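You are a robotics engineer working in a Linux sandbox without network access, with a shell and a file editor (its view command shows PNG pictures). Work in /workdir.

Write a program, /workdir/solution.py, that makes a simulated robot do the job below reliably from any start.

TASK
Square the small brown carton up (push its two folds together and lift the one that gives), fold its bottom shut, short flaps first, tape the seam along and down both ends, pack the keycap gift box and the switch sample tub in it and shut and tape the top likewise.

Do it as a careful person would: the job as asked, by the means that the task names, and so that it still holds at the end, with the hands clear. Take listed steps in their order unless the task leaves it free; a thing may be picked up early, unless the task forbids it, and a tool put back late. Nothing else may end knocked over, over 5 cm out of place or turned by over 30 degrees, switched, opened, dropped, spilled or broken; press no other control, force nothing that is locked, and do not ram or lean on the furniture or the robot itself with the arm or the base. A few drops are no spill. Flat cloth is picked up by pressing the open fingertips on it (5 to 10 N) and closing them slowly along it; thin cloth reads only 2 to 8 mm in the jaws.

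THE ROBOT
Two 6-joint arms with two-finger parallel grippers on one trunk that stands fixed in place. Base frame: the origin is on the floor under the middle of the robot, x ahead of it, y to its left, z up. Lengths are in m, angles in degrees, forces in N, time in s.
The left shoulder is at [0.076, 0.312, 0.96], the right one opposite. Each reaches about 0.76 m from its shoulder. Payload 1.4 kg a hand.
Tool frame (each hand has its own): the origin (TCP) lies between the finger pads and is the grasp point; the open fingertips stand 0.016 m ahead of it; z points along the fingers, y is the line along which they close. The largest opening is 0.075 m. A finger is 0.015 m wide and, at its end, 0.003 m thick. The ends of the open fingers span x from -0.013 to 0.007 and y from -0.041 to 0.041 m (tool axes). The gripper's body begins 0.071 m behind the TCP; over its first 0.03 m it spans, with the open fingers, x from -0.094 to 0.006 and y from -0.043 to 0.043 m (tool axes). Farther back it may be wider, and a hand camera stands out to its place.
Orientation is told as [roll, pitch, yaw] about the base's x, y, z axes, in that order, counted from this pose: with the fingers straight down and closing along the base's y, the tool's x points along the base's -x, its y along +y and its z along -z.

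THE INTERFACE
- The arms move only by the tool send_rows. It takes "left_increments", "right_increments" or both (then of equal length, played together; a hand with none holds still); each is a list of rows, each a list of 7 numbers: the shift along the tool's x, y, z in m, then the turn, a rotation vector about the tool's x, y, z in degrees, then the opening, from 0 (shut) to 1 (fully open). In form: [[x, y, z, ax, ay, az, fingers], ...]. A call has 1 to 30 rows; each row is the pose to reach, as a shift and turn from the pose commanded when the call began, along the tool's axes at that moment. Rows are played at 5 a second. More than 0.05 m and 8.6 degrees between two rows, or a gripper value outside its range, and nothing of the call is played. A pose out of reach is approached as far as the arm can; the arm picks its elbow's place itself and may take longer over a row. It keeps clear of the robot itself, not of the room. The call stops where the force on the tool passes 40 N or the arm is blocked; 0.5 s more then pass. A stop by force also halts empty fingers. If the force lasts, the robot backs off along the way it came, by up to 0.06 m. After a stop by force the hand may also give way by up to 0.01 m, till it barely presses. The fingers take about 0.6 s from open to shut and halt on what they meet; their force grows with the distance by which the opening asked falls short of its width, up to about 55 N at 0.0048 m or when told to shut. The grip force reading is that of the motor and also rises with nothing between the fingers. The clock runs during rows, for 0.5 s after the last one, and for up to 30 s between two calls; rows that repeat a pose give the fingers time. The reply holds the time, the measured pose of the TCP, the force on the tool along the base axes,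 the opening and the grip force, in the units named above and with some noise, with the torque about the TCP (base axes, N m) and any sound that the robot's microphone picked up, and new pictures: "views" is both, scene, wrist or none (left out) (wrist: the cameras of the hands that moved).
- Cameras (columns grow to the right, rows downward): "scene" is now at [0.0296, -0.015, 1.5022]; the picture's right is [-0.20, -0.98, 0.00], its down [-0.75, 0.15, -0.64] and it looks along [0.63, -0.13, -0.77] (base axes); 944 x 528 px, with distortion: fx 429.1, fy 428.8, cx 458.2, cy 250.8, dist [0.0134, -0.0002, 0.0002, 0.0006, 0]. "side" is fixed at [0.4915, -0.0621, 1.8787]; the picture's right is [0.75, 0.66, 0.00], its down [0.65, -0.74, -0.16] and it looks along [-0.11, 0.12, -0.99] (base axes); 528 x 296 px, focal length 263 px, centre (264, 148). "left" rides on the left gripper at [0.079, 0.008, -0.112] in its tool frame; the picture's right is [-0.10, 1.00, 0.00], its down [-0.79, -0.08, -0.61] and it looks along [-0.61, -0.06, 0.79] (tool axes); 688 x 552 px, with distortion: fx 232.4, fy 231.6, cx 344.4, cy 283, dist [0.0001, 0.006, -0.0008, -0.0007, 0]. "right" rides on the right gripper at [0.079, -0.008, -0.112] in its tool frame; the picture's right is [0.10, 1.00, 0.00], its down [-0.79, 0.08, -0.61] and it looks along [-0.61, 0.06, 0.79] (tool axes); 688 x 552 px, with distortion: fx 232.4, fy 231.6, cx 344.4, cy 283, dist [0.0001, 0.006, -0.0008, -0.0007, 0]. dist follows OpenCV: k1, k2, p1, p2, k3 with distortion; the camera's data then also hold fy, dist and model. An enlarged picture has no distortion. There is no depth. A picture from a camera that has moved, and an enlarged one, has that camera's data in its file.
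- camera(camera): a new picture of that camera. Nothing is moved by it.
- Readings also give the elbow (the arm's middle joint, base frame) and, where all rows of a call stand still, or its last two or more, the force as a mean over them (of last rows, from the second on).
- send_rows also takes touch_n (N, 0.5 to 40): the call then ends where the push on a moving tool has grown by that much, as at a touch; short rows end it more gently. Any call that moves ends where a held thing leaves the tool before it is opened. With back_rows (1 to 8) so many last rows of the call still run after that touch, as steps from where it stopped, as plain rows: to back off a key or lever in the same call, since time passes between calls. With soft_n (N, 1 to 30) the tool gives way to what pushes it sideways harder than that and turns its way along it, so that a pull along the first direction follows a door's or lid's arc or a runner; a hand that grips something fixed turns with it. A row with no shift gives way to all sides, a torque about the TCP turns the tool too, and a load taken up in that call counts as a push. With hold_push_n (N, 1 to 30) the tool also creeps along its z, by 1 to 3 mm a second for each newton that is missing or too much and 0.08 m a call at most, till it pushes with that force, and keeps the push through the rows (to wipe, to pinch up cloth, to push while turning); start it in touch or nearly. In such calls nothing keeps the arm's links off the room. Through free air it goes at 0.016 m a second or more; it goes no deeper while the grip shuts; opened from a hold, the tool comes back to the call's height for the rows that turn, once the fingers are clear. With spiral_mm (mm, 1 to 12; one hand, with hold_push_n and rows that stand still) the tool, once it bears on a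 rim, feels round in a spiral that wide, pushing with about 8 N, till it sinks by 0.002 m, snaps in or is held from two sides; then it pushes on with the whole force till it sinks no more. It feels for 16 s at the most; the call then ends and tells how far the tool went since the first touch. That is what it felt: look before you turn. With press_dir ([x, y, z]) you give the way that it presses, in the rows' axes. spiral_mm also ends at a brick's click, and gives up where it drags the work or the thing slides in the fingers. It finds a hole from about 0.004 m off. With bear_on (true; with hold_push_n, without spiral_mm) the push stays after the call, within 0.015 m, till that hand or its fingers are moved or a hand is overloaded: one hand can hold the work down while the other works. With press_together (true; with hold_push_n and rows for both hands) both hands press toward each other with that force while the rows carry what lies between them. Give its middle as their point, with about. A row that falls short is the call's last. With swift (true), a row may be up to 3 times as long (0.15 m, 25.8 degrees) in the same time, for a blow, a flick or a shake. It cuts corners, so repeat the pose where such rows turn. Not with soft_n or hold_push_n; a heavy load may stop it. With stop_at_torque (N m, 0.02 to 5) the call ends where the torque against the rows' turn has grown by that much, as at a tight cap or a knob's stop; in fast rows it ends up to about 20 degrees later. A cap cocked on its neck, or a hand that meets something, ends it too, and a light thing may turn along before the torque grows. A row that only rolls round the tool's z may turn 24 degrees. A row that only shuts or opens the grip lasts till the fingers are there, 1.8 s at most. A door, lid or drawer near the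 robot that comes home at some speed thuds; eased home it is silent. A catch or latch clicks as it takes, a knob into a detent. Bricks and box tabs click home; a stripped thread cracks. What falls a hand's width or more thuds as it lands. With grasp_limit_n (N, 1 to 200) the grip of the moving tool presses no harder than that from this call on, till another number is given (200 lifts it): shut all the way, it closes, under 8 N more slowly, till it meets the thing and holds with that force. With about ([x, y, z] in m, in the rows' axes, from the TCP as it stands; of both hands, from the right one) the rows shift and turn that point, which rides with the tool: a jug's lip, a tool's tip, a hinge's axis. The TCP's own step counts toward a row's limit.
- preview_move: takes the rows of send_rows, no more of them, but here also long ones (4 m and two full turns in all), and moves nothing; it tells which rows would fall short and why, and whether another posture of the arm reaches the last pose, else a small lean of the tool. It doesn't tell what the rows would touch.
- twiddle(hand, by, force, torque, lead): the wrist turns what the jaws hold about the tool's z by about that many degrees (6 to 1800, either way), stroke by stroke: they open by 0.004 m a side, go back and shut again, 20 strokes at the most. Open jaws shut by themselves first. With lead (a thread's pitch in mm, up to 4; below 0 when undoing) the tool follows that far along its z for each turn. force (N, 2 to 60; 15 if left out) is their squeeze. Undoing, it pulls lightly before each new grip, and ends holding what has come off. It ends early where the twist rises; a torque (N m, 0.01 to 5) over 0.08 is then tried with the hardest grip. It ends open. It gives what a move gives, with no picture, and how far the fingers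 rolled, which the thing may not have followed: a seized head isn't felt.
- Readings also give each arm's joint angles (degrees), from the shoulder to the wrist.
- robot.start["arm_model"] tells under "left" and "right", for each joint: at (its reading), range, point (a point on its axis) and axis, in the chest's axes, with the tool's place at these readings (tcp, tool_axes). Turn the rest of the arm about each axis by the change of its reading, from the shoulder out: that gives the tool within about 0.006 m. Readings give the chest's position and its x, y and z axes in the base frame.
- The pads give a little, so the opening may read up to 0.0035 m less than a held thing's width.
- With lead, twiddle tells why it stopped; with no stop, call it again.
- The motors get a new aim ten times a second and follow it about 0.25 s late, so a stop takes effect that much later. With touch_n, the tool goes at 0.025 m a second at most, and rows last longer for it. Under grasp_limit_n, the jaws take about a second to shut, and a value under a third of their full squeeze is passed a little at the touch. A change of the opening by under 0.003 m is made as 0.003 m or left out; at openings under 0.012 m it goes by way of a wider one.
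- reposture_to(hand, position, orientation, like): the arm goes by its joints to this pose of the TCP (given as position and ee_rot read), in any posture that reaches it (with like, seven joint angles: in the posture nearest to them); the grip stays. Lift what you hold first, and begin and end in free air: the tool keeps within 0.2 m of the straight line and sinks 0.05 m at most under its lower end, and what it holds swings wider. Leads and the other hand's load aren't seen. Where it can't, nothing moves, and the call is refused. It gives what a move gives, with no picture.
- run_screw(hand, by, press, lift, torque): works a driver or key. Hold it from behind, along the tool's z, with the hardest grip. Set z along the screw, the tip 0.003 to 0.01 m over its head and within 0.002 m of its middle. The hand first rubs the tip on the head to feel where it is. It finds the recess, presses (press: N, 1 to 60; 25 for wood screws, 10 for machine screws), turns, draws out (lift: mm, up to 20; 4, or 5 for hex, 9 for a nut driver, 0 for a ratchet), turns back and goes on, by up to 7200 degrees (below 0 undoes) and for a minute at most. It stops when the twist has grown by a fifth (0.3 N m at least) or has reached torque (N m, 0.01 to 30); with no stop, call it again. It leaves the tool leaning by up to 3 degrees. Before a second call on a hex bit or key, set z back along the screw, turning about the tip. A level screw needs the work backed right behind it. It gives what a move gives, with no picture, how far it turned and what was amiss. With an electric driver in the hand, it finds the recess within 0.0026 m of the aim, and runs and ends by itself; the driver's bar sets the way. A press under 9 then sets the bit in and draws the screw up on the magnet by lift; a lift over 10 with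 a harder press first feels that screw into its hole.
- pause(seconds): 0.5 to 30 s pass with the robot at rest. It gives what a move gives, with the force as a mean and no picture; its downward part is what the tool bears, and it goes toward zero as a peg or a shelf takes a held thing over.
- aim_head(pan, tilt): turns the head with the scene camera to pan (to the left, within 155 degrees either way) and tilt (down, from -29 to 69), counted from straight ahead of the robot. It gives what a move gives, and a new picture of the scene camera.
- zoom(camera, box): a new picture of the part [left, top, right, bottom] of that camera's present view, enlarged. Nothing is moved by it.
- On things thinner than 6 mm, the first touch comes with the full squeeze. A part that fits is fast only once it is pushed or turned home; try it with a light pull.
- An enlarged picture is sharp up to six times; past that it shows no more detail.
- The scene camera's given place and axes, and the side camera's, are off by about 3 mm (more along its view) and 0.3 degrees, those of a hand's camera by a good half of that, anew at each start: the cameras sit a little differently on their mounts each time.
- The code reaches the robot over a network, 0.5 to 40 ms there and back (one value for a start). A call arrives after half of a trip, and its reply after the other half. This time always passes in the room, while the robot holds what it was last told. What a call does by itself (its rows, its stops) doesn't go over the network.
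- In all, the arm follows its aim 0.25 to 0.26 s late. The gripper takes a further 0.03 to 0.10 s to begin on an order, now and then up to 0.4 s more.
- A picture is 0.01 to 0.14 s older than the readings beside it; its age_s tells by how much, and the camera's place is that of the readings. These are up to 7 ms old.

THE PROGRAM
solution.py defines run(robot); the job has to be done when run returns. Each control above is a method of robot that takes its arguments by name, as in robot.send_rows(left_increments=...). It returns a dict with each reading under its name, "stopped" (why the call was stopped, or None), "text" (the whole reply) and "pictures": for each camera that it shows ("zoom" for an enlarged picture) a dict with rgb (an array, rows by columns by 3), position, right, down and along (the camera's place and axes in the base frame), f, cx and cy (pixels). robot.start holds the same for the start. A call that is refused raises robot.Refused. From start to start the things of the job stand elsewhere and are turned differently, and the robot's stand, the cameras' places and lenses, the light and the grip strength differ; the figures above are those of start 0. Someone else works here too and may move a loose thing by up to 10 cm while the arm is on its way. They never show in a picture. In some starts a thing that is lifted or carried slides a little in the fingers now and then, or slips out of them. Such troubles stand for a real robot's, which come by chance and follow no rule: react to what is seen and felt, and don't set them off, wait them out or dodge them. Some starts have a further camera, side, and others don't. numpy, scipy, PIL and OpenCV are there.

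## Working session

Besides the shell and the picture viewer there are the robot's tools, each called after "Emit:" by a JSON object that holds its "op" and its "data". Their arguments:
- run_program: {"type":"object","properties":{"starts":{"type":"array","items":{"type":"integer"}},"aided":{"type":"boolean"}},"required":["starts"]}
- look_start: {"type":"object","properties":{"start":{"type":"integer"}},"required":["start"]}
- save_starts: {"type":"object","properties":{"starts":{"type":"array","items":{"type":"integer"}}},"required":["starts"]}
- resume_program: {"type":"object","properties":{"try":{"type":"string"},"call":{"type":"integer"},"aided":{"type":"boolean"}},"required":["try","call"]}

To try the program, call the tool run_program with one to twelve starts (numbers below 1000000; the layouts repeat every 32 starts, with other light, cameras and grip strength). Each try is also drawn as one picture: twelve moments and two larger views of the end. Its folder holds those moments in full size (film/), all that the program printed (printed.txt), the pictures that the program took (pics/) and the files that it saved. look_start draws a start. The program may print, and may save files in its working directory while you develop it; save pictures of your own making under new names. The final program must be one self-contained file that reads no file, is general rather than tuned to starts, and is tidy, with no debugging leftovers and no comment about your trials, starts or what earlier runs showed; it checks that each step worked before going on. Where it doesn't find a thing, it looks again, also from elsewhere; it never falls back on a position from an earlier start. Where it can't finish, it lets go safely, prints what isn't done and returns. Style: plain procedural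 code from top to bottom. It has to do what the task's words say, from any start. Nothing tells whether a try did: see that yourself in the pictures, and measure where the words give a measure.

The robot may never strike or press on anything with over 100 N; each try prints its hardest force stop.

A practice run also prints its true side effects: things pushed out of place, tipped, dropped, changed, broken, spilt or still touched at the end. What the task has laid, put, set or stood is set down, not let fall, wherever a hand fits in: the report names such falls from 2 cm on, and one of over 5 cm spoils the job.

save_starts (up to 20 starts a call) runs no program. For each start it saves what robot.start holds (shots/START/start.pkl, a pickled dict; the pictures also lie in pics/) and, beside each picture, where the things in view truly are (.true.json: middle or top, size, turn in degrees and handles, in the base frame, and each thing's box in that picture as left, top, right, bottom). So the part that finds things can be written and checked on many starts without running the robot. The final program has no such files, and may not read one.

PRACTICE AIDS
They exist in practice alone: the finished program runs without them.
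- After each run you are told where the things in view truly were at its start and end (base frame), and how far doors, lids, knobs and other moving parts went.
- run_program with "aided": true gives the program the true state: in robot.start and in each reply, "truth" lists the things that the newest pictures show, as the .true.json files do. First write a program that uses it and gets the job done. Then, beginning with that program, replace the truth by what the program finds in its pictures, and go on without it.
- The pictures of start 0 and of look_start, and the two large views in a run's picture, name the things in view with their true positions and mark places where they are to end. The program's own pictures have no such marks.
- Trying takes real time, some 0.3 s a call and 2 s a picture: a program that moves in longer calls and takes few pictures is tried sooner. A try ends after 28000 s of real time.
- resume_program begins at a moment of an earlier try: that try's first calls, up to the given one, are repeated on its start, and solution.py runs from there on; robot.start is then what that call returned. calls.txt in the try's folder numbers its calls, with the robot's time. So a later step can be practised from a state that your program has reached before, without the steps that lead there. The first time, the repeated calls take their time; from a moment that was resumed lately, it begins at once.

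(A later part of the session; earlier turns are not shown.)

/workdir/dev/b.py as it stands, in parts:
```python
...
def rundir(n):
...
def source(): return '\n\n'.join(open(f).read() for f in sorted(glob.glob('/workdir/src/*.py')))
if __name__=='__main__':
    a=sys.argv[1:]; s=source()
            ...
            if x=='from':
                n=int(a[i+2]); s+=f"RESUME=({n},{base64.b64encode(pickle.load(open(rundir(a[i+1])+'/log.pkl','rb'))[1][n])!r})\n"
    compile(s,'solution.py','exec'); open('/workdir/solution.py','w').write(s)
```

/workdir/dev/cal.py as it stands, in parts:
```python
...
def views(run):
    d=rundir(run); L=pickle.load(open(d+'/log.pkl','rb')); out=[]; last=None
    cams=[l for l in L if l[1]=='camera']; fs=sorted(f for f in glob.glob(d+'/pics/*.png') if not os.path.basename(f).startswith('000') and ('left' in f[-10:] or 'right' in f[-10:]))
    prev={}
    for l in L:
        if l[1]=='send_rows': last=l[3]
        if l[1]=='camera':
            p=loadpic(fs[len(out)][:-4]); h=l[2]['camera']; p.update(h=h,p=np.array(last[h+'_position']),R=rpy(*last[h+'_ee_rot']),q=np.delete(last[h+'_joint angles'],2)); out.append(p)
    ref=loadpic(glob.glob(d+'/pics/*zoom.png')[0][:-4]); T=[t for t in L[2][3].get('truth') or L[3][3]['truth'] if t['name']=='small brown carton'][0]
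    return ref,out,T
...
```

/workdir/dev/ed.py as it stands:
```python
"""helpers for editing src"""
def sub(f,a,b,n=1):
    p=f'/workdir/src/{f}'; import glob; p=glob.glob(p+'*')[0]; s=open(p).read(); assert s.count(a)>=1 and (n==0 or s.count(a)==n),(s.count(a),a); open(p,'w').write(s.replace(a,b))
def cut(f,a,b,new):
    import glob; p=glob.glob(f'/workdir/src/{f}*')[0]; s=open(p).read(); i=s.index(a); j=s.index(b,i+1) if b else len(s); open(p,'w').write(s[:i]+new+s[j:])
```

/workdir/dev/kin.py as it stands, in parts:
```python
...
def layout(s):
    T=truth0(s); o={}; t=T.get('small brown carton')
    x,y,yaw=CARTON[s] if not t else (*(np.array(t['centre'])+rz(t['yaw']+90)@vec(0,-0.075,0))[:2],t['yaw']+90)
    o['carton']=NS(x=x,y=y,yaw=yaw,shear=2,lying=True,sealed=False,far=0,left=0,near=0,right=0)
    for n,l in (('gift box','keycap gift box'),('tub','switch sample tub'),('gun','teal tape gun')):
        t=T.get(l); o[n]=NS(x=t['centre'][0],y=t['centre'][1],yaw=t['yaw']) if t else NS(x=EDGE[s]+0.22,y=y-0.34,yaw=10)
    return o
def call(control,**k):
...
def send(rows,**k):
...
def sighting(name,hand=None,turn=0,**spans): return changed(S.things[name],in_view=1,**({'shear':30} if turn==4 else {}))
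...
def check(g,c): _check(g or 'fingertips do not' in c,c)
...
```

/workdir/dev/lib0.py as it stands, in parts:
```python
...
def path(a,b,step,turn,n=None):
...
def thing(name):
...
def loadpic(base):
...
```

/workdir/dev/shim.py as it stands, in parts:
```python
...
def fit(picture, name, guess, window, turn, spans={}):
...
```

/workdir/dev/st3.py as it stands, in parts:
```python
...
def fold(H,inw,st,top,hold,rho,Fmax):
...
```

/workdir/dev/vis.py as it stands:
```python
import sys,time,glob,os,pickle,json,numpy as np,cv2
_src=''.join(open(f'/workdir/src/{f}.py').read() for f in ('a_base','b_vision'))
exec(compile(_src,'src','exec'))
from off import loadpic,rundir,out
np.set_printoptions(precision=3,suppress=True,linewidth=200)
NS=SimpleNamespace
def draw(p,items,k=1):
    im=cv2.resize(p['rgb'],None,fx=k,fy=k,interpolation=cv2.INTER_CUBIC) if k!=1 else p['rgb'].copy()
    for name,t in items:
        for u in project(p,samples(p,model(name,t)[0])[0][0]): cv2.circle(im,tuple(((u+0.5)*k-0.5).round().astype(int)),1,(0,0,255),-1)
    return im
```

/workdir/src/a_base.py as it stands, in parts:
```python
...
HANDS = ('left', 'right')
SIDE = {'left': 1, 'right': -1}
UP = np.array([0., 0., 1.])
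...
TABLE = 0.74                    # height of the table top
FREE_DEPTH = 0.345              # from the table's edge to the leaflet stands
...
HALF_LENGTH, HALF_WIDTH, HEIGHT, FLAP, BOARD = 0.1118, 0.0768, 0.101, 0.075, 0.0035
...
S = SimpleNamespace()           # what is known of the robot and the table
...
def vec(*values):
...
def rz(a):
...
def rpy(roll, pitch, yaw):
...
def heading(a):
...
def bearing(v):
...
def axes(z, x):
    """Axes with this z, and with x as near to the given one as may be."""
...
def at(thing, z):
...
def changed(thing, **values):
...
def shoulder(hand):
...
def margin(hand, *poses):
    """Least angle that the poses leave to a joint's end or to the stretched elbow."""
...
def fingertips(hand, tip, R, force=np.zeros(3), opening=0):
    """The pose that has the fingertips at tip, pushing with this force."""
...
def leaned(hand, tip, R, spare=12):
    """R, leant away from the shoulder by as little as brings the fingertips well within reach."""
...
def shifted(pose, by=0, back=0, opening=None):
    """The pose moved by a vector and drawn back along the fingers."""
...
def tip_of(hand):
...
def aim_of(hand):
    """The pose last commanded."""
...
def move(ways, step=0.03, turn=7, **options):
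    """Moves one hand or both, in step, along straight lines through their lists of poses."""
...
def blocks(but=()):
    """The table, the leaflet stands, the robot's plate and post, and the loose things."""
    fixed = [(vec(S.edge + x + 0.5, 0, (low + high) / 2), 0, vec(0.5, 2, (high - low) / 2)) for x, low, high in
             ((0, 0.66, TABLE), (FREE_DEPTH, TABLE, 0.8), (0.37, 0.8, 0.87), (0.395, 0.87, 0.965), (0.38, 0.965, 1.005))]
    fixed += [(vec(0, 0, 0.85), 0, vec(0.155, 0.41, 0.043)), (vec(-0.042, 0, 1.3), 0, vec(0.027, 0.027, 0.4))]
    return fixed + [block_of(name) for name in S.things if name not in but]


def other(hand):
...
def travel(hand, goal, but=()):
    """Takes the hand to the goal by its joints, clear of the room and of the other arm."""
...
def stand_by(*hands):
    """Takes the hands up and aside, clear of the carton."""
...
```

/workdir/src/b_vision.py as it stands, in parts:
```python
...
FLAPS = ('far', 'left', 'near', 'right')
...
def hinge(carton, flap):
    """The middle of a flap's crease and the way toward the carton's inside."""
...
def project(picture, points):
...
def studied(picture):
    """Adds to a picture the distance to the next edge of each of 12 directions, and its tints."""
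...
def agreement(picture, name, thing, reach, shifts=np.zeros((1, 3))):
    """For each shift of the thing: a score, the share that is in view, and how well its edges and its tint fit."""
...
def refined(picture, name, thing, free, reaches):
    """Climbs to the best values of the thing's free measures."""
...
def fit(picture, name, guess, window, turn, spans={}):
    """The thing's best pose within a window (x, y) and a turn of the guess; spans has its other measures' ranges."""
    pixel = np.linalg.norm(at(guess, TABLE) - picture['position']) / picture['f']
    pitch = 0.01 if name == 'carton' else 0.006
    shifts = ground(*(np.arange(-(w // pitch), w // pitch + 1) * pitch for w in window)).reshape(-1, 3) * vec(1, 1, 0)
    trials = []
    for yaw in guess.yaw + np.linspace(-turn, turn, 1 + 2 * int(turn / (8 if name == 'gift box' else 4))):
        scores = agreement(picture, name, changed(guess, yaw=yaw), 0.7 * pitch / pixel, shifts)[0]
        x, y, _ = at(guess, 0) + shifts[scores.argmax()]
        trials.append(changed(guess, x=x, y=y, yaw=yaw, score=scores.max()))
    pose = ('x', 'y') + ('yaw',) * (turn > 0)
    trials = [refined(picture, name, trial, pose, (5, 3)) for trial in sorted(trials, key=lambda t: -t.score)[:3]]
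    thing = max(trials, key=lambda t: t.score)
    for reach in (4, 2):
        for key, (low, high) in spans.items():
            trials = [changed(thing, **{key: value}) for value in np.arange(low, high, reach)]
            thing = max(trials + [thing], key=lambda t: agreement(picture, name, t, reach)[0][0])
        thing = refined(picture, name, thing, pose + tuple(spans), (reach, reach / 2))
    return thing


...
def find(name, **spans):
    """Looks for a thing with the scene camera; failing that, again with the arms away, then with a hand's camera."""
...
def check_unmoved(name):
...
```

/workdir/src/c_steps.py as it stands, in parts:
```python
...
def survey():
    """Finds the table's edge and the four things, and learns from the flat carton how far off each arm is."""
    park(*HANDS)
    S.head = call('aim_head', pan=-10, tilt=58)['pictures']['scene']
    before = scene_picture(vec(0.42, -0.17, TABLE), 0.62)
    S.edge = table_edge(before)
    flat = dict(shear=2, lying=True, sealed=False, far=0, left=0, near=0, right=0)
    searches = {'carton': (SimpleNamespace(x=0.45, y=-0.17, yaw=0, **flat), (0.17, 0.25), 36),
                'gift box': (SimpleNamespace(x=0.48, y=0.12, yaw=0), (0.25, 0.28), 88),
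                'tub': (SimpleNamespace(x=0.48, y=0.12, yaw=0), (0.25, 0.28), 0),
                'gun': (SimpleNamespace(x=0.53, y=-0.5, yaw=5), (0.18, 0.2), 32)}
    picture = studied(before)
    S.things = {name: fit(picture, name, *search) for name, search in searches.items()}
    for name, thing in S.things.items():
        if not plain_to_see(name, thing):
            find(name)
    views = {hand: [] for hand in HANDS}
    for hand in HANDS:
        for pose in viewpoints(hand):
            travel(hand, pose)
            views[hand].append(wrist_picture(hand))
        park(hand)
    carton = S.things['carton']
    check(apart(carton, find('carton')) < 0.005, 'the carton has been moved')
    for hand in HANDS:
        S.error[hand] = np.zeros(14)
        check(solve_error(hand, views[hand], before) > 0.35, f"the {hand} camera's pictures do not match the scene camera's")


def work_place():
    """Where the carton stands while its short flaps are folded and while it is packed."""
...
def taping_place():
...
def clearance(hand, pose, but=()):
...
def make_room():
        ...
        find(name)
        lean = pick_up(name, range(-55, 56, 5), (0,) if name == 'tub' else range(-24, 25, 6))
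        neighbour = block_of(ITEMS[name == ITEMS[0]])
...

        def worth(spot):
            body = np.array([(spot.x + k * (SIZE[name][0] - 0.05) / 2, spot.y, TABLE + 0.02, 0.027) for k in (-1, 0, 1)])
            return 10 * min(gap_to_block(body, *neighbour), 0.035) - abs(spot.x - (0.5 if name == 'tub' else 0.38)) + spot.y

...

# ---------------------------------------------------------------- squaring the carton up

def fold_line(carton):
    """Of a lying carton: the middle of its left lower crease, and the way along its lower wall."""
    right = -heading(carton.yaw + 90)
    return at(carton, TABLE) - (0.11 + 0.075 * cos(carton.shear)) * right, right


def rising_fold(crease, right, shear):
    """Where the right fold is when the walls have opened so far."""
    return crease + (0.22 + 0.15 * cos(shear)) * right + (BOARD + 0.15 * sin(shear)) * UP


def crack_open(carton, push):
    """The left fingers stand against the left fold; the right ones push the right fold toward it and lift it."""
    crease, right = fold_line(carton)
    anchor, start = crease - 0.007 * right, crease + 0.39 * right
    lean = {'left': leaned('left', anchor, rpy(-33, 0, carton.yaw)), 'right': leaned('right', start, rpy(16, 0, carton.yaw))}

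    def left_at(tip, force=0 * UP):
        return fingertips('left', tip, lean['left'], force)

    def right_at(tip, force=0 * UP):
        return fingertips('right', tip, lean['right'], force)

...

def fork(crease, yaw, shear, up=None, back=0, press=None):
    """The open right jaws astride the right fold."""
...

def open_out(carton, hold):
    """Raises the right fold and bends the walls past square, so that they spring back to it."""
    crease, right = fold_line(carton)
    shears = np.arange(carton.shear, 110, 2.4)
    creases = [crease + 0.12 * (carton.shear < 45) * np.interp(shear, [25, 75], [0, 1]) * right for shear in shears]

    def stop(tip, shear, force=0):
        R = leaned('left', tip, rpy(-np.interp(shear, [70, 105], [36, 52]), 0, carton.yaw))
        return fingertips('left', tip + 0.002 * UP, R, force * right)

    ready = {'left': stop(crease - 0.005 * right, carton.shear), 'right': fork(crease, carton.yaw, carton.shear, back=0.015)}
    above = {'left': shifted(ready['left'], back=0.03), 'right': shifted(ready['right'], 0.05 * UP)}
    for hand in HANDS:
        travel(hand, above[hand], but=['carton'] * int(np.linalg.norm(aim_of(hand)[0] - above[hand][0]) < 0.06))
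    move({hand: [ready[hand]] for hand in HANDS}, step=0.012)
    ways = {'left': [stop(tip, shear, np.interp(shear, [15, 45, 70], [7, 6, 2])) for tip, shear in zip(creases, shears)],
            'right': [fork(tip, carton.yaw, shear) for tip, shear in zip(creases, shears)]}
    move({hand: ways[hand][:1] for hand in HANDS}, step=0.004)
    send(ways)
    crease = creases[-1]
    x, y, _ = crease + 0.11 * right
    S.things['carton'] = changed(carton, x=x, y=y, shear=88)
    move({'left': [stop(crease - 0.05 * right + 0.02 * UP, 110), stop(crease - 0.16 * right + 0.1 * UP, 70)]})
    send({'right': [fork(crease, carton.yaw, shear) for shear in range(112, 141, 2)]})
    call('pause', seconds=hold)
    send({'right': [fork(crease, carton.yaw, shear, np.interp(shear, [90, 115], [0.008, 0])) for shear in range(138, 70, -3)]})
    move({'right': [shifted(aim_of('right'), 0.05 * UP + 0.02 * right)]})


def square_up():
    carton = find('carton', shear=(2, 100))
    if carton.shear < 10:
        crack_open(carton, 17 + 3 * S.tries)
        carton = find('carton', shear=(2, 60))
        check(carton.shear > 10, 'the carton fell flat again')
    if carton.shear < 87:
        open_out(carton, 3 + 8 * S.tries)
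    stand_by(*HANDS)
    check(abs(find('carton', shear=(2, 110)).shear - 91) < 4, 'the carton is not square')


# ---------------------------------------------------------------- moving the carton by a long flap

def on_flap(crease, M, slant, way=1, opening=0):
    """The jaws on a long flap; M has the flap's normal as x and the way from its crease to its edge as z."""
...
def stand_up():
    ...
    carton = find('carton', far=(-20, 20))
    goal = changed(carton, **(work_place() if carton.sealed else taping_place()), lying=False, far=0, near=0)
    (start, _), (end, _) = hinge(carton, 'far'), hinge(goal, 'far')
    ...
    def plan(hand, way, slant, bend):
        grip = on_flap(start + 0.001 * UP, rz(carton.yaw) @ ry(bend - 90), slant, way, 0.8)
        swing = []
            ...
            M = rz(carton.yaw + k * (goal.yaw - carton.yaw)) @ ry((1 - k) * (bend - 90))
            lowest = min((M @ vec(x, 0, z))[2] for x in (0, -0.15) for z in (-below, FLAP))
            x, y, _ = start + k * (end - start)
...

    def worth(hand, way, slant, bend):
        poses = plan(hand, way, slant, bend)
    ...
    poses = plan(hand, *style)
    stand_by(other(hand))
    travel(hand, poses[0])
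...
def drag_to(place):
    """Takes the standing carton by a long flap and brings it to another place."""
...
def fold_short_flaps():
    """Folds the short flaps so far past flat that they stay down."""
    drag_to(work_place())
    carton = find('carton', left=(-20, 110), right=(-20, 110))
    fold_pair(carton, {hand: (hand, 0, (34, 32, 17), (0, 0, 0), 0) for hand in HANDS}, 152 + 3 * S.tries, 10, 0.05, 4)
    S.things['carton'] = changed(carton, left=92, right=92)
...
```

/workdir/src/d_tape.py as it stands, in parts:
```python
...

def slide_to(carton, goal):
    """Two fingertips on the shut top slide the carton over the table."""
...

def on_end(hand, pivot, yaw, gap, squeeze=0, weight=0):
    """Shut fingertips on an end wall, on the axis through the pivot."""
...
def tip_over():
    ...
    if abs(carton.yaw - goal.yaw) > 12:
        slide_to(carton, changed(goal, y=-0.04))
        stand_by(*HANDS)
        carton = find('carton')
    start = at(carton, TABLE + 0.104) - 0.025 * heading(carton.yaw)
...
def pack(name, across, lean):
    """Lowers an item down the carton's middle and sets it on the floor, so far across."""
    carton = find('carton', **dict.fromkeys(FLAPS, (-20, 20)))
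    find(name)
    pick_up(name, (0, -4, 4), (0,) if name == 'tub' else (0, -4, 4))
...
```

```bash
cd /workdir/dev; python3 - <<'E'
from ed import *
cut('a','    fixed = [(vec(S.edge + x + 0.5','    fixed +=','''    low = max([S.edge + FREE_DEPTH] + [thing.x + 0.045 for thing in S.things.values()])
    steps = ((S.edge, 0.66, TABLE), (low, TABLE, 0.8), (low + 0.025, 0.8, 0.87), (S.edge + 0.395, 0.87, 0.965), (S.edge + 0.38, 0.965, 1.005))
    fixed = [(vec(x + 0.5, 0, (foot + top) / 2), 0, vec(0.5, 2, (top - foot) / 2)) for x, foot, top in steps]
''')
sub('c',"range(-55, 56, 5)","range(-55, 11, 5)")
sub('c',"abs(spot.x - (0.5 if name == 'tub' else 0.38))","abs(spot.x - max(0.37, S.edge + 0.07) - 0.12 * (name == 'tub'))")
cut('c',"def crack_open","def fork",'''def anchor(crease, yaw, shear, push=0, press=0):
    """The shut left fingertips on the table, as a stop for the left fold."""
    right = -heading(yaw + 90)
    R = leaned('left', crease, rpy(-np.interp(shear, [70, 105], [33, 52]), 0, yaw))
    return fingertips('left', crease - 0.006 * right, R, push * right - press * UP)


def crack_open(carton, push):
    """The left fingers stand against the left fold; the right ones push the right fold toward it and lift it."""
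    crease, right = fold_line(carton)
    start = crease + 0.39 * right

    def stop(force):
        return anchor(crease, carton.yaw, 0, 0.9 * force, 8 + 0.4 * force)

    def pusher(tip, force=0 * UP):
        return fingertips('right', tip, leaned('right', tip, rpy(16, 0, carton.yaw)), force)

    def lifter(shear, force, back=0):
        return pusher(rising_fold(crease, right, shear) + felt + (back - 0.004) * right, -force * right)

    travel('left', anchor(crease + 0.05 * UP, carton.yaw, 0))
    travel('right', pusher(start + 0.05 * UP))
    check_unmoved('carton')
    move({'left': [anchor(crease + 0.015 * UP, carton.yaw, 0)], 'right': [pusher(start + 0.015 * UP)]})
    move({'left': [anchor(crease, carton.yaw, 0, 0, 6)], 'right': [pusher(start, -1.5 * UP)]}, step=0.005)
    felt = (tip_of('right')[2] - TABLE) * UP
    move({'left': [stop(0), stop(5), stop(6), stop(push), stop(push), stop(8), stop(8)],
          'right': [lifter(0.8, 0, 0.024), lifter(0.8, 3), lifter(5.4, 6), lifter(5.4, push), lifter(13, push), lifter(24, 8), lifter(30, 8)]},
         step=0.005)
    S.things['carton'] = sighting('carton', turn=4, shear=(2, 45)) or carton
    check(S.things['carton'].shear > 10, 'the fold did not give')
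    move({'right': [lifter(shear, np.interp(shear, [30, 55], [8, 4])) for shear in range(33, 58, 3)]
          + [lifter(shear, 2, np.interp(shear, [10, 30], [0.03, 0])) for shear in range(52, 7, -4)]})
    move({'left': [anchor(crease + 0.04 * UP - 0.008 * right, carton.yaw, 0)], 'right': [shifted(aim_of('right'), 0.06 * UP + 0.02 * right)]})
    S.things['carton'] = changed(S.things['carton'], shear=16)


''')
cut('c',"def open_out","# ---------------------------------------------------------------- moving the carton by",'''def open_out(carton, hold):
    """Raises the right fold and bends the walls past square, so that they spring back to it."""
    crease, right = fold_line(carton)
    shears, pushed = np.arange(carton.shear, 110, 2.4), crease - 0.003 * right
    ready = fork(crease, carton.yaw, carton.shear, back=0.015)
    travel('left', anchor(crease + 0.04 * UP - 0.008 * right, carton.yaw, carton.shear))
    travel('right', shifted(ready, 0.05 * UP))
    move({'left': [anchor(crease + 0.01 * UP, carton.yaw, carton.shear), anchor(crease, carton.yaw, carton.shear, 0, 6)],
          'right': [shifted(ready, 0.01 * UP), ready]}, step=0.008)
    ways = {'left': [anchor(crease, carton.yaw, shear, np.interp(shear, [15, 45, 70], [6, 5, 2]), np.interp(shear, [45, 80], [10, 4]))
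                     for shear in shears],
            'right': [fork(pushed, carton.yaw, shear) for shear in shears]}
    move({hand: ways[hand][:1] for hand in HANDS}, step=0.004)
    send(ways)
    move({'left': [anchor(crease - 0.035 * right + 0.025 * UP, carton.yaw, 110), anchor(crease - 0.15 * right + 0.11 * UP, carton.yaw, 70)]})
    send({'right': [fork(pushed, carton.yaw, shear) for shear in range(112, 141, 2)]})
    call('pause', seconds=hold)
    send({'right': [fork(pushed, carton.yaw, shear, np.interp(shear, [90, 115], [0.008, 0])) for shear in range(138, 70, -3)]})
    move({'right': [shifted(aim_of('right'), 0.05 * UP + 0.02 * right)]})
    x, y, _ = crease + 0.11 * right
    S.things['carton'] = changed(carton, x=x, y=y, shear=88)


def square_up():
    carton = find('carton', shear=(2, 100))
    if carton.shear < 10:
        place = changed(carton, x=max(0.43, S.edge + 0.09), y=max(-0.16, S.things['gun'].y + 0.31), yaw=0)
        if abs(carton.x - place.x) > 0.04 or not place.y - 0.03 < carton.y < -0.04 or abs(carton.yaw) > 10:
            slide_to(carton, place)
            carton = find('carton')
        crack_open(carton, 17 + 3 * S.tries)
        carton = find('carton', shear=(2, 60))
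        check(carton.shear > 10, 'the carton fell flat again')
    if carton.shear < 87:
        open_out(carton, 3 + 8 * S.tries)
    stand_by(*HANDS)
    check(abs(find('carton', shear=(2, 110)).shear - 91) < 4, 'the carton is not square')


''')
cut('d',"def slide_to","def on_end","")
sub('d',"""        slide_to(carton, changed(goal, y=-0.04))
        stand_by(*HANDS)
""","""        slide_to(carton, changed(goal, y=-0.04))
""")
sub('c',"# ---------------------------------------------------------------- squaring the carton up\n",'''# ---------------------------------------------------------------- squaring the carton up

def slide_to(carton, goal):
    """Two fingertips on top of the flat or shut carton slide it over the table; it trails them a little."""
    top, spread = (TABLE + 0.012, vec(0, 0.12, 0)) if carton.lying else (hinge(carton, 'far')[0][2] + 0.002, vec(0.04, 0.08, 0))
    over = 1.05 if carton.lying else 1.2

    def on_top(hand, k, up=0, force=0):
        Y = rz(carton.yaw + k * (goal.yaw - carton.yaw))
        tip = (1 - k) * at(carton, top + up) + k * at(goal, top + up) + SIDE[hand] * Y @ spread
        out = heading(bearing(tip - shoulder(hand)))
        R = leaned(hand, tip, axes(0.3 * (out - SIDE[hand] * Y[:, 1]) - UP, -out), 14)
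        return fingertips(hand, tip - 0.005 * R[:, 0], R, -force * UP)

    for hand in HANDS:
        travel(hand, on_top(hand, 0, 0.03))
    check_unmoved('carton')
    move({hand: [on_top(hand, 0, 0, 4)] for hand in HANDS}, step=0.006)
    move({hand: [on_top(hand, k, 0, 4) for k in np.linspace(0, over, 12)] for hand in HANDS}, step=0.008, turn=3)
    move({hand: [on_top(hand, over, 0.04)] for hand in HANDS}, step=0.01)
    S.things['carton'] = goal
    stand_by(*HANDS)

''')
cut('c',"    goal = changed(carton, **(work_place()","        grip = on_flap(start",'''    start = hinge(carton, 'far')[0]
    goals = [changed(carton, **place, lying=False, far=0, near=0) for place in (work_place(), taping_place())]

    def plan(hand, goal, way, slant, bend):
        end = hinge(goal, 'far')[0]
''')
sub('c',"for z in (-below, FLAP))","for z in (TABLE - end[2], FLAP))")
cut('c',"    def worth(hand, way, slant, bend)","    stand_by(other(hand))",'''    def worth(hand, goal, way, slant, bend):
        poses = plan(hand, goal, way, slant, bend)
        spare = min(12, margin(hand, *poses))
        room = min(clearance(hand, pose, but=S.things) for pose in poses[:4]) if spare > 0 else 0
        return spare + 1000 * min(room, 0.02) - 0.05 * (abs(slant) + bend) - 6 * goals.index(goal)

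    hand, goal, *style = max(itertools.product(HANDS, goals, (-1, 1), (-40, -30, 0, 20, 30, 40), (10, 18, 26, 34, 42)), key=lambda o: worth(*o))
    poses = plan(hand, goal, *style)
''')
sub('d',"""    carton = find('carton', **dict.fromkeys(FLAPS, (-20, 20)))
    find(name)""","""    drag_to(work_place())
    carton = find('carton', **dict.fromkeys(FLAPS, (-20, 20)))
    find(name)""")
sub('b',"""    for yaw in guess.yaw + np.linspace(-turn, turn, 1 + 2 * int(turn / (8 if name == 'gift box' else 4))):
        scores = agreement(picture, name, changed(guess, yaw=yaw), 0.7 * pitch / pixel, shifts)[0]
        x, y, _ = at(guess, 0) + shifts[scores.argmax()]
        trials.append(changed(guess, x=x, y=y, yaw=yaw, score=scores.max()))
    pose = ('x', 'y') + ('yaw',) * (turn > 0)
    trials = [refined(picture, name, trial, pose, (5, 3)) for trial in sorted(trials, key=lambda t: -t.score)[:3]]""","""    shapes = [guess] + [changed(guess, shear=shear) for shear in np.arange(*spans.get('shear', (0, 0)), 8)]
    for shape, by in itertools.product(shapes, np.linspace(-turn, turn, 1 + 2 * int(turn / (8 if name == 'gift box' else 4)))):
        scores = agreement(picture, name, changed(shape, yaw=guess.yaw + by), 0.7 * pitch / pixel, shifts)[0]
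        x, y, _ = at(guess, 0) + shifts[scores.argmax()]
        trials.append(changed(shape, x=x, y=y, yaw=guess.yaw + by, score=scores.max()))
    pose = ('x', 'y') + ('yaw',) * (turn > 0) + ('shear',) * ('shear' in spans)
    trials = [refined(picture, name, trial, pose, (5, 3)) for trial in sorted(trials, key=lambda t: -t.score)[:4]]""")
sub('b',"pose + tuple(spans), (reach, reach / 2))","dict.fromkeys(pose + tuple(spans)), (reach, reach / 2))")
E
cat > refit.py <<'E'
"""refit.py RUN CALL...: fits again offline with the present code and draws the result"""
from vis import *
from b import rundir
def case(run,n):
    d=rundir(run); L=pickle.load(open(d+'/log.pkl','rb'))[0]; l=[l for l in L if l[0]==n and l[1]=='fit'][0]; S.edge=l[9]
    calls=[x for x in L if x[1] in('zoom','camera','aim_head')]; fs=sorted(f for f in glob.glob(d+'/pics/*.png') if not os.path.basename(f).startswith('000'))
    p=loadpic(fs[len(fs)-len(calls)+[x[0] for x in calls].index(n)][:-4]); p.update(l[8]); p['shown']=cv2.imdecode(l[7],0)
    return p,l
if __name__=='__main__':
    ims=[]
    for a in sys.argv[1:]:
        run,n=a.split(':'); p,l=case(run,int(n)); t0=time.time(); t=fit(studied(p),l[2],l[3],(0.115,0.115),{'tub':0,'gift box':88}.get(l[2],16),l[5])
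        print(a,{k:round(float(v),3) for k,v in vars(t).items() if k not in('lying','sealed') and v},round(time.time()-t0,1))
        p['rgb']=(p['rgb']*(0.6+0.4*p['shown'][...,None])).astype(np.uint8); im=draw(p,[(l[2],t)]); u=project(p,at(t,0.8)).astype(int); h=220 if l[2]=='carton' else 150
        im=cv2.copyMakeBorder(im,400,400,400,400,0); u=np.clip(u,0,900)+400; ims.append(cv2.resize(im[u[1]-int(h*.8):u[1]+int(h*.8),u[0]-h:u[0]+h],(440,352)))
    while len(ims)%3 and len(ims)>3: ims.append(0*ims[0])
    out(np.vstack([np.hstack(ims[i:i+3]) for i in range(0,len(ims),3)]))
E
python3 refit.py 61_18:74 61_0:73 61_7:75; python3 b.py LAST=5 TRIES=1; python3 kin.py 1 5 6 7 16 22 24 29 30 31 | cut -c1-170; python3 t3.py 3 | grep -v ^pack | tail -n +2 | cut -c1-170
```

```text
61_18:74 {'x': 0.475, 'y': -0.174, 'yaw': 0.706, 'shear': 31.439, 'score': 1806.906, 'in_view': 0.989, 'edges': 0.579, 'colour': 0.882} 1.3
61_0:73 {'x': 0.512, 'y': -0.111, 'yaw': -15.429, 'shear': 32.0, 'score': 1381.354, 'in_view': 0.959, 'edges': 0.522, 'colour': 0.857} 1.2
61_7:75 {'x': 0.527, 'y': -0.144, 'yaw': -13.032, 'shear': 31.998, 'score': 1216.298, 'in_view': 0.978, 'edges': 0.483, 'colour': 0.832} 1.2
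1 0.28 t634 3:rooml@stand_up=-3
5 0.33 t629
6 0.38 t446 10:reachl@pack=-0 
    11 FAIL the left hand cannot reach ['pack_tub', 'pack', 'travel', 'check']
7 0.38 t450 10:reachl@pack=-0 
    11 FAIL the left hand cannot reach ['pack_tub', 'pack', 'travel', 'check']
16 0.23 t634 3:rooml@stand_up=-8 11:rooml@pick_up=-3 14:roomr@roll_to=-23 14:roomr@tape_seam=-4
22 0.33 t632 1:rooml@pick_up=-0
24 0.38 t451 10:reachl@pack=-0 
    11 FAIL the left hand cannot reach ['pack_tub', 'pack', 'travel', 'check']
29 0.28 t630 3:rooml@stand_up=-3
30 0.23 t624 1:rooml@make_room=-4 2:gunr@crack_open=-4 3:rooml@stand_up=-8 11:rooml@pick_up=-3 14:roomr@roll_to=-23 14:roomr@tape_seam=-4
31 0.38 t205 
    6 FAIL the right hand cannot reach ['ready_gun', 'grip_gun', 'travel', 'check']
    11 FAIL cannot convert float NaN to integer ['pack_tub', 'pack', 'move']
    ('stand_up', 'left', 0, 0.0) (np.float64(-0.0), 29, 45, [0.58, -0.053, 0.755, 0.0], [0.442, -0.049, 0.954])<string>:40: RuntimeWarning: invalid value encountered in arccos
```

```bash
cd /workdir; ls; wc -l src/*.py
```

```text
__pycache__
dev
pics
runs
shots
solution.py
src
start0
tmp
  384 src/a_base.py
  367 src/b_vision.py
  427 src/c_steps.py
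  250 src/d_tape.py
   70 src/e_run.py
 1498 total
```

```bash
cd /workdir; cat src/a_base.py
```

```text
"""Squares a flat carton up, tapes its bottom, packs two things in it and tapes its top.

Lengths are in m, angles in degrees, forces in N. All places are those that the scene camera
sees; each arm is first calibrated against that camera. A pose is (position, axes, opening).
"""
import itertools
from types import SimpleNamespace

import cv2
import numpy as np
from scipy.spatial.transform import Rotation

HANDS = ('left', 'right')
SIDE = {'left': 1, 'right': -1}
UP = np.array([0., 0., 1.])
FINGERS_DOWN = np.diag([-1., 1., -1.])
TABLE = 0.74                    # height of the table top
FREE_DEPTH = 0.345              # from the table's edge to the leaflet stands

# The carton: half spacings of its walls, their height, the flaps' length, the board's thickness.
HALF_LENGTH, HALF_WIDTH, HEIGHT, FLAP, BOARD = 0.1118, 0.0768, 0.101, 0.075, 0.0035
SIZE = {'gift box': (0.11, 0.052, 0.036), 'tub': (0.053, 0.053, 0.042), 'gun': (0.307, 0.125, 0.058)}

# The arms: joint ranges and joint stiffness (N m per degree).
LOW = np.array([-148., -88, 2, -88, 2, -118])
HIGH = np.array([173., 118, 175, 88, 178, 118])
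STIFFNESS = np.array([4.5, 4, 4, 0.18, 0.19, 0.18])

S = SimpleNamespace()           # what is known of the robot and the table


class Trouble(Exception):
    """A step did not do what it should."""


def check(good, complaint):
    if not good:
        raise Trouble(complaint)


# ---------------------------------------------------------------- geometry

def vec(*values):
    return np.array(values, float)


def unit(v):
    return v / np.linalg.norm(v)


def sin(a):
    return np.sin(np.radians(a))


def cos(a):
    return np.cos(np.radians(a))


def rx(a):
    c, s = cos(a), sin(a)
    return np.array([[1, 0, 0], [0, c, -s], [0, s, c]])


def ry(a):
    c, s = cos(a), sin(a)
    return np.array([[c, 0, s], [0, 1, 0], [-s, 0, c]])


def rz(a):
    c, s = cos(a), sin(a)
    return np.array([[c, -s, 0], [s, c, 0], [0, 0, 1]])


def turn_by(rotvec):
    return Rotation.from_rotvec(rotvec, degrees=True).as_matrix()


def turn_of(R):
    return Rotation.from_matrix(R).as_rotvec(degrees=True)


def rpy(roll, pitch, yaw):
    return rz(yaw) @ ry(pitch) @ rx(roll) @ FINGERS_DOWN


def heading(a):
    return vec(cos(a), sin(a), 0)


def bearing(v):
    return np.degrees(np.arctan2(v[1], v[0]))


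def wrap(a, period=360):
    return (a + period / 2) % period - period / 2


def axes(z, x):
    """Axes with this z, and with x as near to the given one as may be."""
    z = unit(z)
    x = unit(x - z * (x @ z))
    return np.column_stack([x, np.cross(z, x), z])


def at(thing, z):
    return vec(thing.x, thing.y, z)


def changed(thing, **values):
    return SimpleNamespace(**{**vars(thing), **values})


# ---------------------------------------------------------------- the arms

def shoulder(hand):
    return vec(0.06, 0.3 * SIDE[hand], 0.96)


def drawn_pose(hand, q):
    """The tool's pose at these joint angles, for an arm that is just as drawn."""
    s = -SIDE[hand]
    upper, fore, pitch = 90 - q[1], 103.76 - q[1] - q[2], q[1] + q[2] + q[3] - 90
    wrist = vec(0.02 + 0.264 * cos(upper) + 0.2522 * cos(fore) + 0.074 * cos(pitch), 0,
                0.264 * sin(upper) + 0.2522 * sin(fore) - 0.074 * sin(pitch))
    B = rz(s * q[0]) @ ry(pitch) @ rz(s * (90 - q[4]))
    R = axes(B[:, 0], B @ vec(0, sin(s * q[5]), -cos(s * q[5])))
    return shoulder(hand) + rz(s * q[0]) @ wrist + R @ vec(0.044, 0, 0.1664), R


def drawn_angles(hand, p, R):
    """The inverse of drawn_pose; a pose too far off gives an elbow angle below its range."""
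    s = -SIDE[hand]
    wrist = p - R @ vec(0.044, 0, 0.1664) - shoulder(hand)
    Q = rz(bearing(wrist)).T @ R
    side = np.degrees(np.arcsin(np.clip(Q[1, 2], -1, 1)))
    pitch = wrap(bearing((Q[0, 2], -Q[2, 2])) - 65) + 65
    a, b = np.hypot(*wrist[:2]) - 0.074 * cos(pitch) - 0.02, wrist[2] + 0.074 * sin(pitch)
    d = np.clip(np.hypot(a, b), 0.02, 0.516)
    q1 = 90 - bearing((a, b)) - np.degrees(np.arccos((0.264**2 + d * d - 0.2522**2) / (0.528 * d)))
    q2 = 193.76 - np.degrees(np.arccos((0.264**2 + 0.2522**2 - d * d) / (0.528 * 0.2522)))
    q2 -= 1000 * max(0, np.hypot(a, b) - d)
    x = (ry(pitch) @ rz(side)).T @ Q[:, 0]
    return vec(s * bearing(wrist), q1, q2, pitch - q1 - q2 + 90, 90 - s * side, s * bearing((-x[2], x[1])))


def pose_at(hand, q):
    """The tool's true pose at these joint readings."""
    p, R = drawn_pose(hand, q + S.error[hand][:6])
    return p + S.error[hand][6:9], R


def angles(hand, pose):
    """The joint readings at which the tool truly has this pose."""
    return drawn_angles(hand, pose[0] - S.error[hand][6:9], pose[1]) - S.error[hand][:6]


def margin(hand, *poses):
    """Least angle that the poses leave to a joint's end or to the stretched elbow."""
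    q = np.array([angles(hand, pose) for pose in poses])
    return min((q - LOW).min(), (HIGH - q).min(), q[:, 2].min() - 20)


def jacobian(hand, q):
    """Shift (m) and turn (degrees) of the tool for one degree of each joint."""
    p, R = pose_at(hand, q)
    near = [pose_at(hand, q + 0.01 * step) for step in np.eye(6)]
    return 100 * np.column_stack([np.r_[p1 - p, turn_of(R1 @ R.T)] for p1, R1 in near])


def loaded(hand, pose, *loads):
    """What to command so that the soft arm stands at the pose while it exerts (force, point) loads."""
    q = angles(hand, pose)
    wrench = sum(np.r_[np.degrees(force), np.cross(point - pose[0], force)] for force, point in loads)
    return (*pose_at(hand, q + jacobian(hand, q).T @ wrench / STIFFNESS), pose[2])


def fingertips(hand, tip, R, force=np.zeros(3), opening=0):
    """The pose that has the fingertips at tip, pushing with this force."""
    return loaded(hand, (tip - 0.016 * R[:, 2], R, opening), (force, tip))


def leaned(hand, tip, R, spare=12):
    """R, leant away from the shoulder by as little as brings the fingertips well within reach."""
    axis = unit(np.cross(tip - shoulder(hand), UP))

    def reaches(lean):
        Q = turn_by(lean * axis) @ R
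        q = angles(hand, (tip - 0.016 * Q[:, 2], Q))
        return q[2] > 20 + spare and q[3] < HIGH[3] - spare / 2

    if reaches(0):
        return R
    least, most = 0, 60
    for _ in range(9):
        lean = (least + most) / 2
        least, most = (least, lean) if reaches(lean) else (lean, most)
    return turn_by(most * axis) @ R


def shifted(pose, by=0, back=0, opening=None):
    """The pose moved by a vector and drawn back along the fingers."""
    return pose[0] + by - back * pose[1][:, 2], pose[1], pose[2] if opening is None else opening


def reading(hand):
    return np.array(S.reply[hand + '_position']), rpy(*S.reply[hand + '_ee_rot'])


def tool(hand):
    return pose_at(hand, drawn_angles(hand, *reading(hand)))


def tip_of(hand):
    p, R = tool(hand)
    return p + 0.016 * R[:, 2]


def jaws(hand):
    return S.reply[hand + '_opening']


# ---------------------------------------------------------------- moving

def call(control, **arguments):
    try:
        reply = getattr(S.robot, control)(**arguments)
    except S.robot.Refused as refusal:
        raise Trouble(f'{control} was refused: {refusal}')
    if 'left_position' in reply:
        S.reply = reply
    S.heard += str(reply.get('heard'))
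    return reply


def aim_of(hand):
    """The pose last commanded."""
    return (*pose_at(hand, drawn_angles(hand, *S.sent[hand])), S.opening[hand])


def send(rows, **options):
    """Plays rows of poses, as many for each hand."""
    for hand in rows:
        check(margin(hand, *rows[hand]) > -1, f'the {hand} hand cannot reach')
    for first in range(0, len(next(iter(rows.values()))), 30):
        increments = {}
        for hand in rows:
            p0, R0 = S.sent[hand]
            increments[hand + '_increments'] = []
            for pose in rows[hand][first:first + 30]:
                S.sent[hand] = p, R = drawn_pose(hand, angles(hand, pose))
                S.opening[hand] = pose[2]
                row = np.r_[R0.T @ (p - p0), turn_of(R0.T @ R), np.clip(pose[2], 0, 1)]
                increments[hand + '_increments'].append(row.tolist())
        reply = call('send_rows', **increments, **options)
        short = [hand for hand in rows if reply['stopped'] or hand + ' hand out of reach' in reply['text']]
        for hand in short:
            S.sent[hand] = reading(hand)
        check(not short, f"a move fell short ({reply['stopped'] or 'out of reach'})")


def move(ways, step=0.03, turn=7, **options):
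    """Moves one hand or both, in step, along straight lines through their lists of poses."""
    rows = {hand: [] for hand in ways}
    for goals in zip(*ways.values()):
        legs = [((rows[hand] or [aim_of(hand)])[-1], goal) for hand, goal in zip(ways, goals)]
        count = 1 + int(max(max(np.linalg.norm(b[0] - a[0]) / step,
                                np.linalg.norm(turn_of(b[1] @ a[1].T)) / turn) for a, b in legs))
        for hand, (a, b) in zip(ways, legs):
            rows[hand] += [(a[0] + k * (b[0] - a[0]), turn_by(k * turn_of(b[1] @ a[1].T)) @ a[1],
                            a[2] + k * (b[2] - a[2])) for k in np.arange(1, count + 1) / count]
    send(rows, **options)


def set_jaws(hand, opening, **options):
    send({hand: [shifted(aim_of(hand), opening=opening)]}, **options)


def balls(hand, pose):
    """Balls (x, y, z, radius) that stand for the hand, what it holds and the arm."""
    p, R, opening = pose
    half = 0.0375 * opening
    own = [(-0.044, 0, -0.125, 0.036), (0.085, 0, -0.118, 0.02), (0.055, 0, -0.125, 0.01), (0.025, 0, -0.132, 0.01)]
    for s in (-1, 1):
        own += [(-0.003, s * (half + 0.0015), 0.014, 0.002)] + [(x, s * 0.035, -0.086, 0.018) for x in (-0.008, -0.044, -0.08)]
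        own += [(x, s * min(0.043, half + 0.003 + 0.02 * k), 0.016 - 0.087 * k, 0)
                for k in (0.3, 0.6, 1) for x in (0.006, -0.013 - 0.081 * k)]
    own = np.array(own + S.load[hand])
    q = angles(hand, pose)
    fore, pitch = 103.76 - q[1] - q[2], q[1] + q[2] + q[3] - 90
    elbow = vec(0.02 + 0.264 * sin(q[1]), 0, 0.264 * cos(q[1]))
    wrist = elbow + 0.2522 * vec(cos(fore), 0, sin(fore))
    bend = elbow + 0.06 * vec(cos(fore + 76), 0, sin(fore + 76))
    arm = [(*(wrist + ry(pitch) @ vec(0.074, 0, z)), 0.041) for z in (0, 0.05)] + [(*elbow, 0.055)]
    arm += [(*(bend + k * (wrist - bend)), 0.043) for k in np.linspace(0, 1, 7)]
    arm = np.array(arm + [(*(k * elbow), 0.042) for k in (0.5, 0.67, 0.83)])
    return np.vstack([np.c_[p + own[:, :3] @ R.T, own[:, 3]],
                      np.c_[shoulder(hand) + arm[:, :3] @ rz(-SIDE[hand] * q[0]).T, arm[:, 3]]])


def gap_between(a, b):
    return (np.linalg.norm(a[:, None, :3] - b[None, :, :3], axis=2) - a[:, None, 3] - b[None, :, 3]).min()


def gap_to_block(a, middle, yaw, half):
    d = abs((a[:, :3] - middle) @ rz(yaw)) - half
    return (np.linalg.norm(np.maximum(d, 0), axis=1) + np.minimum(d.max(axis=1), 0) - a[:, 3]).min()


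def block_of(name):
    """A block (middle, yaw, half size) round one of the things on the table."""
    thing = S.things[name]
    if name != 'carton':
        return at(thing, TABLE + SIZE[name][2] / 2), thing.yaw, np.array(SIZE[name]) / 2
    corners = np.vstack(carton_faces(thing)) @ rz(thing.yaw)
    return rz(thing.yaw) @ (corners.max(axis=0) + corners.min(axis=0)) / 2, thing.yaw, np.ptp(corners, axis=0) / 2


def blocks(but=()):
    """The table, the leaflet stands, the robot's plate and post, and the loose things."""
    low = max([S.edge + FREE_DEPTH] + [thing.x + 0.045 for thing in S.things.values()])
    steps = ((S.edge, 0.66, TABLE), (low, TABLE, 0.8), (low + 0.025, 0.8, 0.87), (S.edge + 0.395, 0.87, 0.965), (S.edge + 0.38, 0.965, 1.005))
    fixed = [(vec(x + 0.5, 0, (foot + top) / 2), 0, vec(0.5, 2, (top - foot) / 2)) for x, foot, top in steps]
    fixed += [(vec(0, 0, 0.85), 0, vec(0.155, 0.41, 0.043)), (vec(-0.042, 0, 1.3), 0, vec(0.027, 0.027, 0.4))]
    return fixed + [block_of(name) for name in S.things if name not in but]


def other(hand):
    return HANDS[hand == 'left']


def travel(hand, goal, but=()):
    """Takes the hand to the goal by its joints, clear of the room and of the other arm."""
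    check(margin(hand, goal) > 0, f'the {hand} hand cannot reach')
    start, obstacles, other_arm = aim_of(hand), blocks(but), balls(other(hand), aim_of(other(hand)))
    ends = [angles(hand, start), angles(hand, goal)]

    def clearance(pose):
        a = balls(hand, (*pose[:2], max(start[2], goal[2])))
        return min(gap_between(a, other_arm) - 0.02, *(gap_to_block(a, *block) for block in obstacles))

    tight = [(pose[0], clearance(pose) - 0.003) for pose in (start, goal)]

    def free(q0, q1):
        poses = (pose_at(hand, q) for q in np.linspace(q0, q1, int(abs(q1 - q0).max() / 4) + 2)[1:])
        return all(clearance(pose) > min(0.03, *(gap + 0.15 * np.linalg.norm(pose[0] - p) for p, gap in tight))
                   and margin(hand, pose) > -1 for pose in poses)

    way = ends if free(*ends) else None
    trees, chance = [[ends[0]], [ends[1]]], np.random.default_rng(0)
    for i in range(400):
        if way is not None:
            break
        k = i % 2
        q = ends[k] + (0.3 + 0.01 * i) * (vec(0, -18, 4, 0, 0, 0) + chance.normal(size=6) * vec(10, 12, 15, 15, 12, 8))
        q = np.clip(q, np.maximum(LOW + 6, [-90, -90, 26, -90, 0, -180]), HIGH - 6)
        if free(ends[k], q):
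            trees[k].append(q)
            way = next(([ends[k], q, far, ends[1 - k]][::1 - 2 * k] for far in trees[1 - k][:8] if free(q, far)), None)
    check(way is not None, f'there is no free way for the {hand} hand')
    rows = []
    for q0, q1 in zip(way, way[1:]):
        pace = max(np.linalg.norm((jacobian(hand, q) @ (q1 - q0) / vec(*[0.04] * 3, *[7.5] * 3)).reshape(2, 3), axis=1).max()
                   for q in np.linspace(q0, q1, 5))
        rows += [pose_at(hand, q) for q in np.linspace(q0, q1, int(pace) + 2)[1:]]
    send({hand: [(*pose, np.interp(i, [-1, min(2, len(rows) - 1)], [start[2], goal[2]])) for i, pose in enumerate(rows)]})
    if not S.load[hand] and np.linalg.norm(tool(hand)[0] - goal[0]) > 0.006:
        S.sent[hand] = reading(hand)
        move({hand: [goal]}, step=0.01)


def park(*hands):
    """Takes the hands out of the scene camera's way."""
    for hand in hands:
        goal = vec(0.17, 0.58 * SIDE[hand], 1.03), rpy(0, -10, 65 * SIDE[hand]), S.opening[hand]
        if np.linalg.norm(aim_of(hand)[0] - goal[0]) > 0.03:
            travel(hand, goal)



def stand_by(*hands):
    """Takes the hands up and aside, clear of the carton."""
    for hand in hands:
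        if SIDE[hand] * aim_of(hand)[0][1] < 0.39 or aim_of(hand)[0][2] < 1:
            travel(hand, (vec(0.3, 0.42 * SIDE[hand], 1.02), rpy(0, -12, 15 * SIDE[hand]), S.opening[hand]))
```

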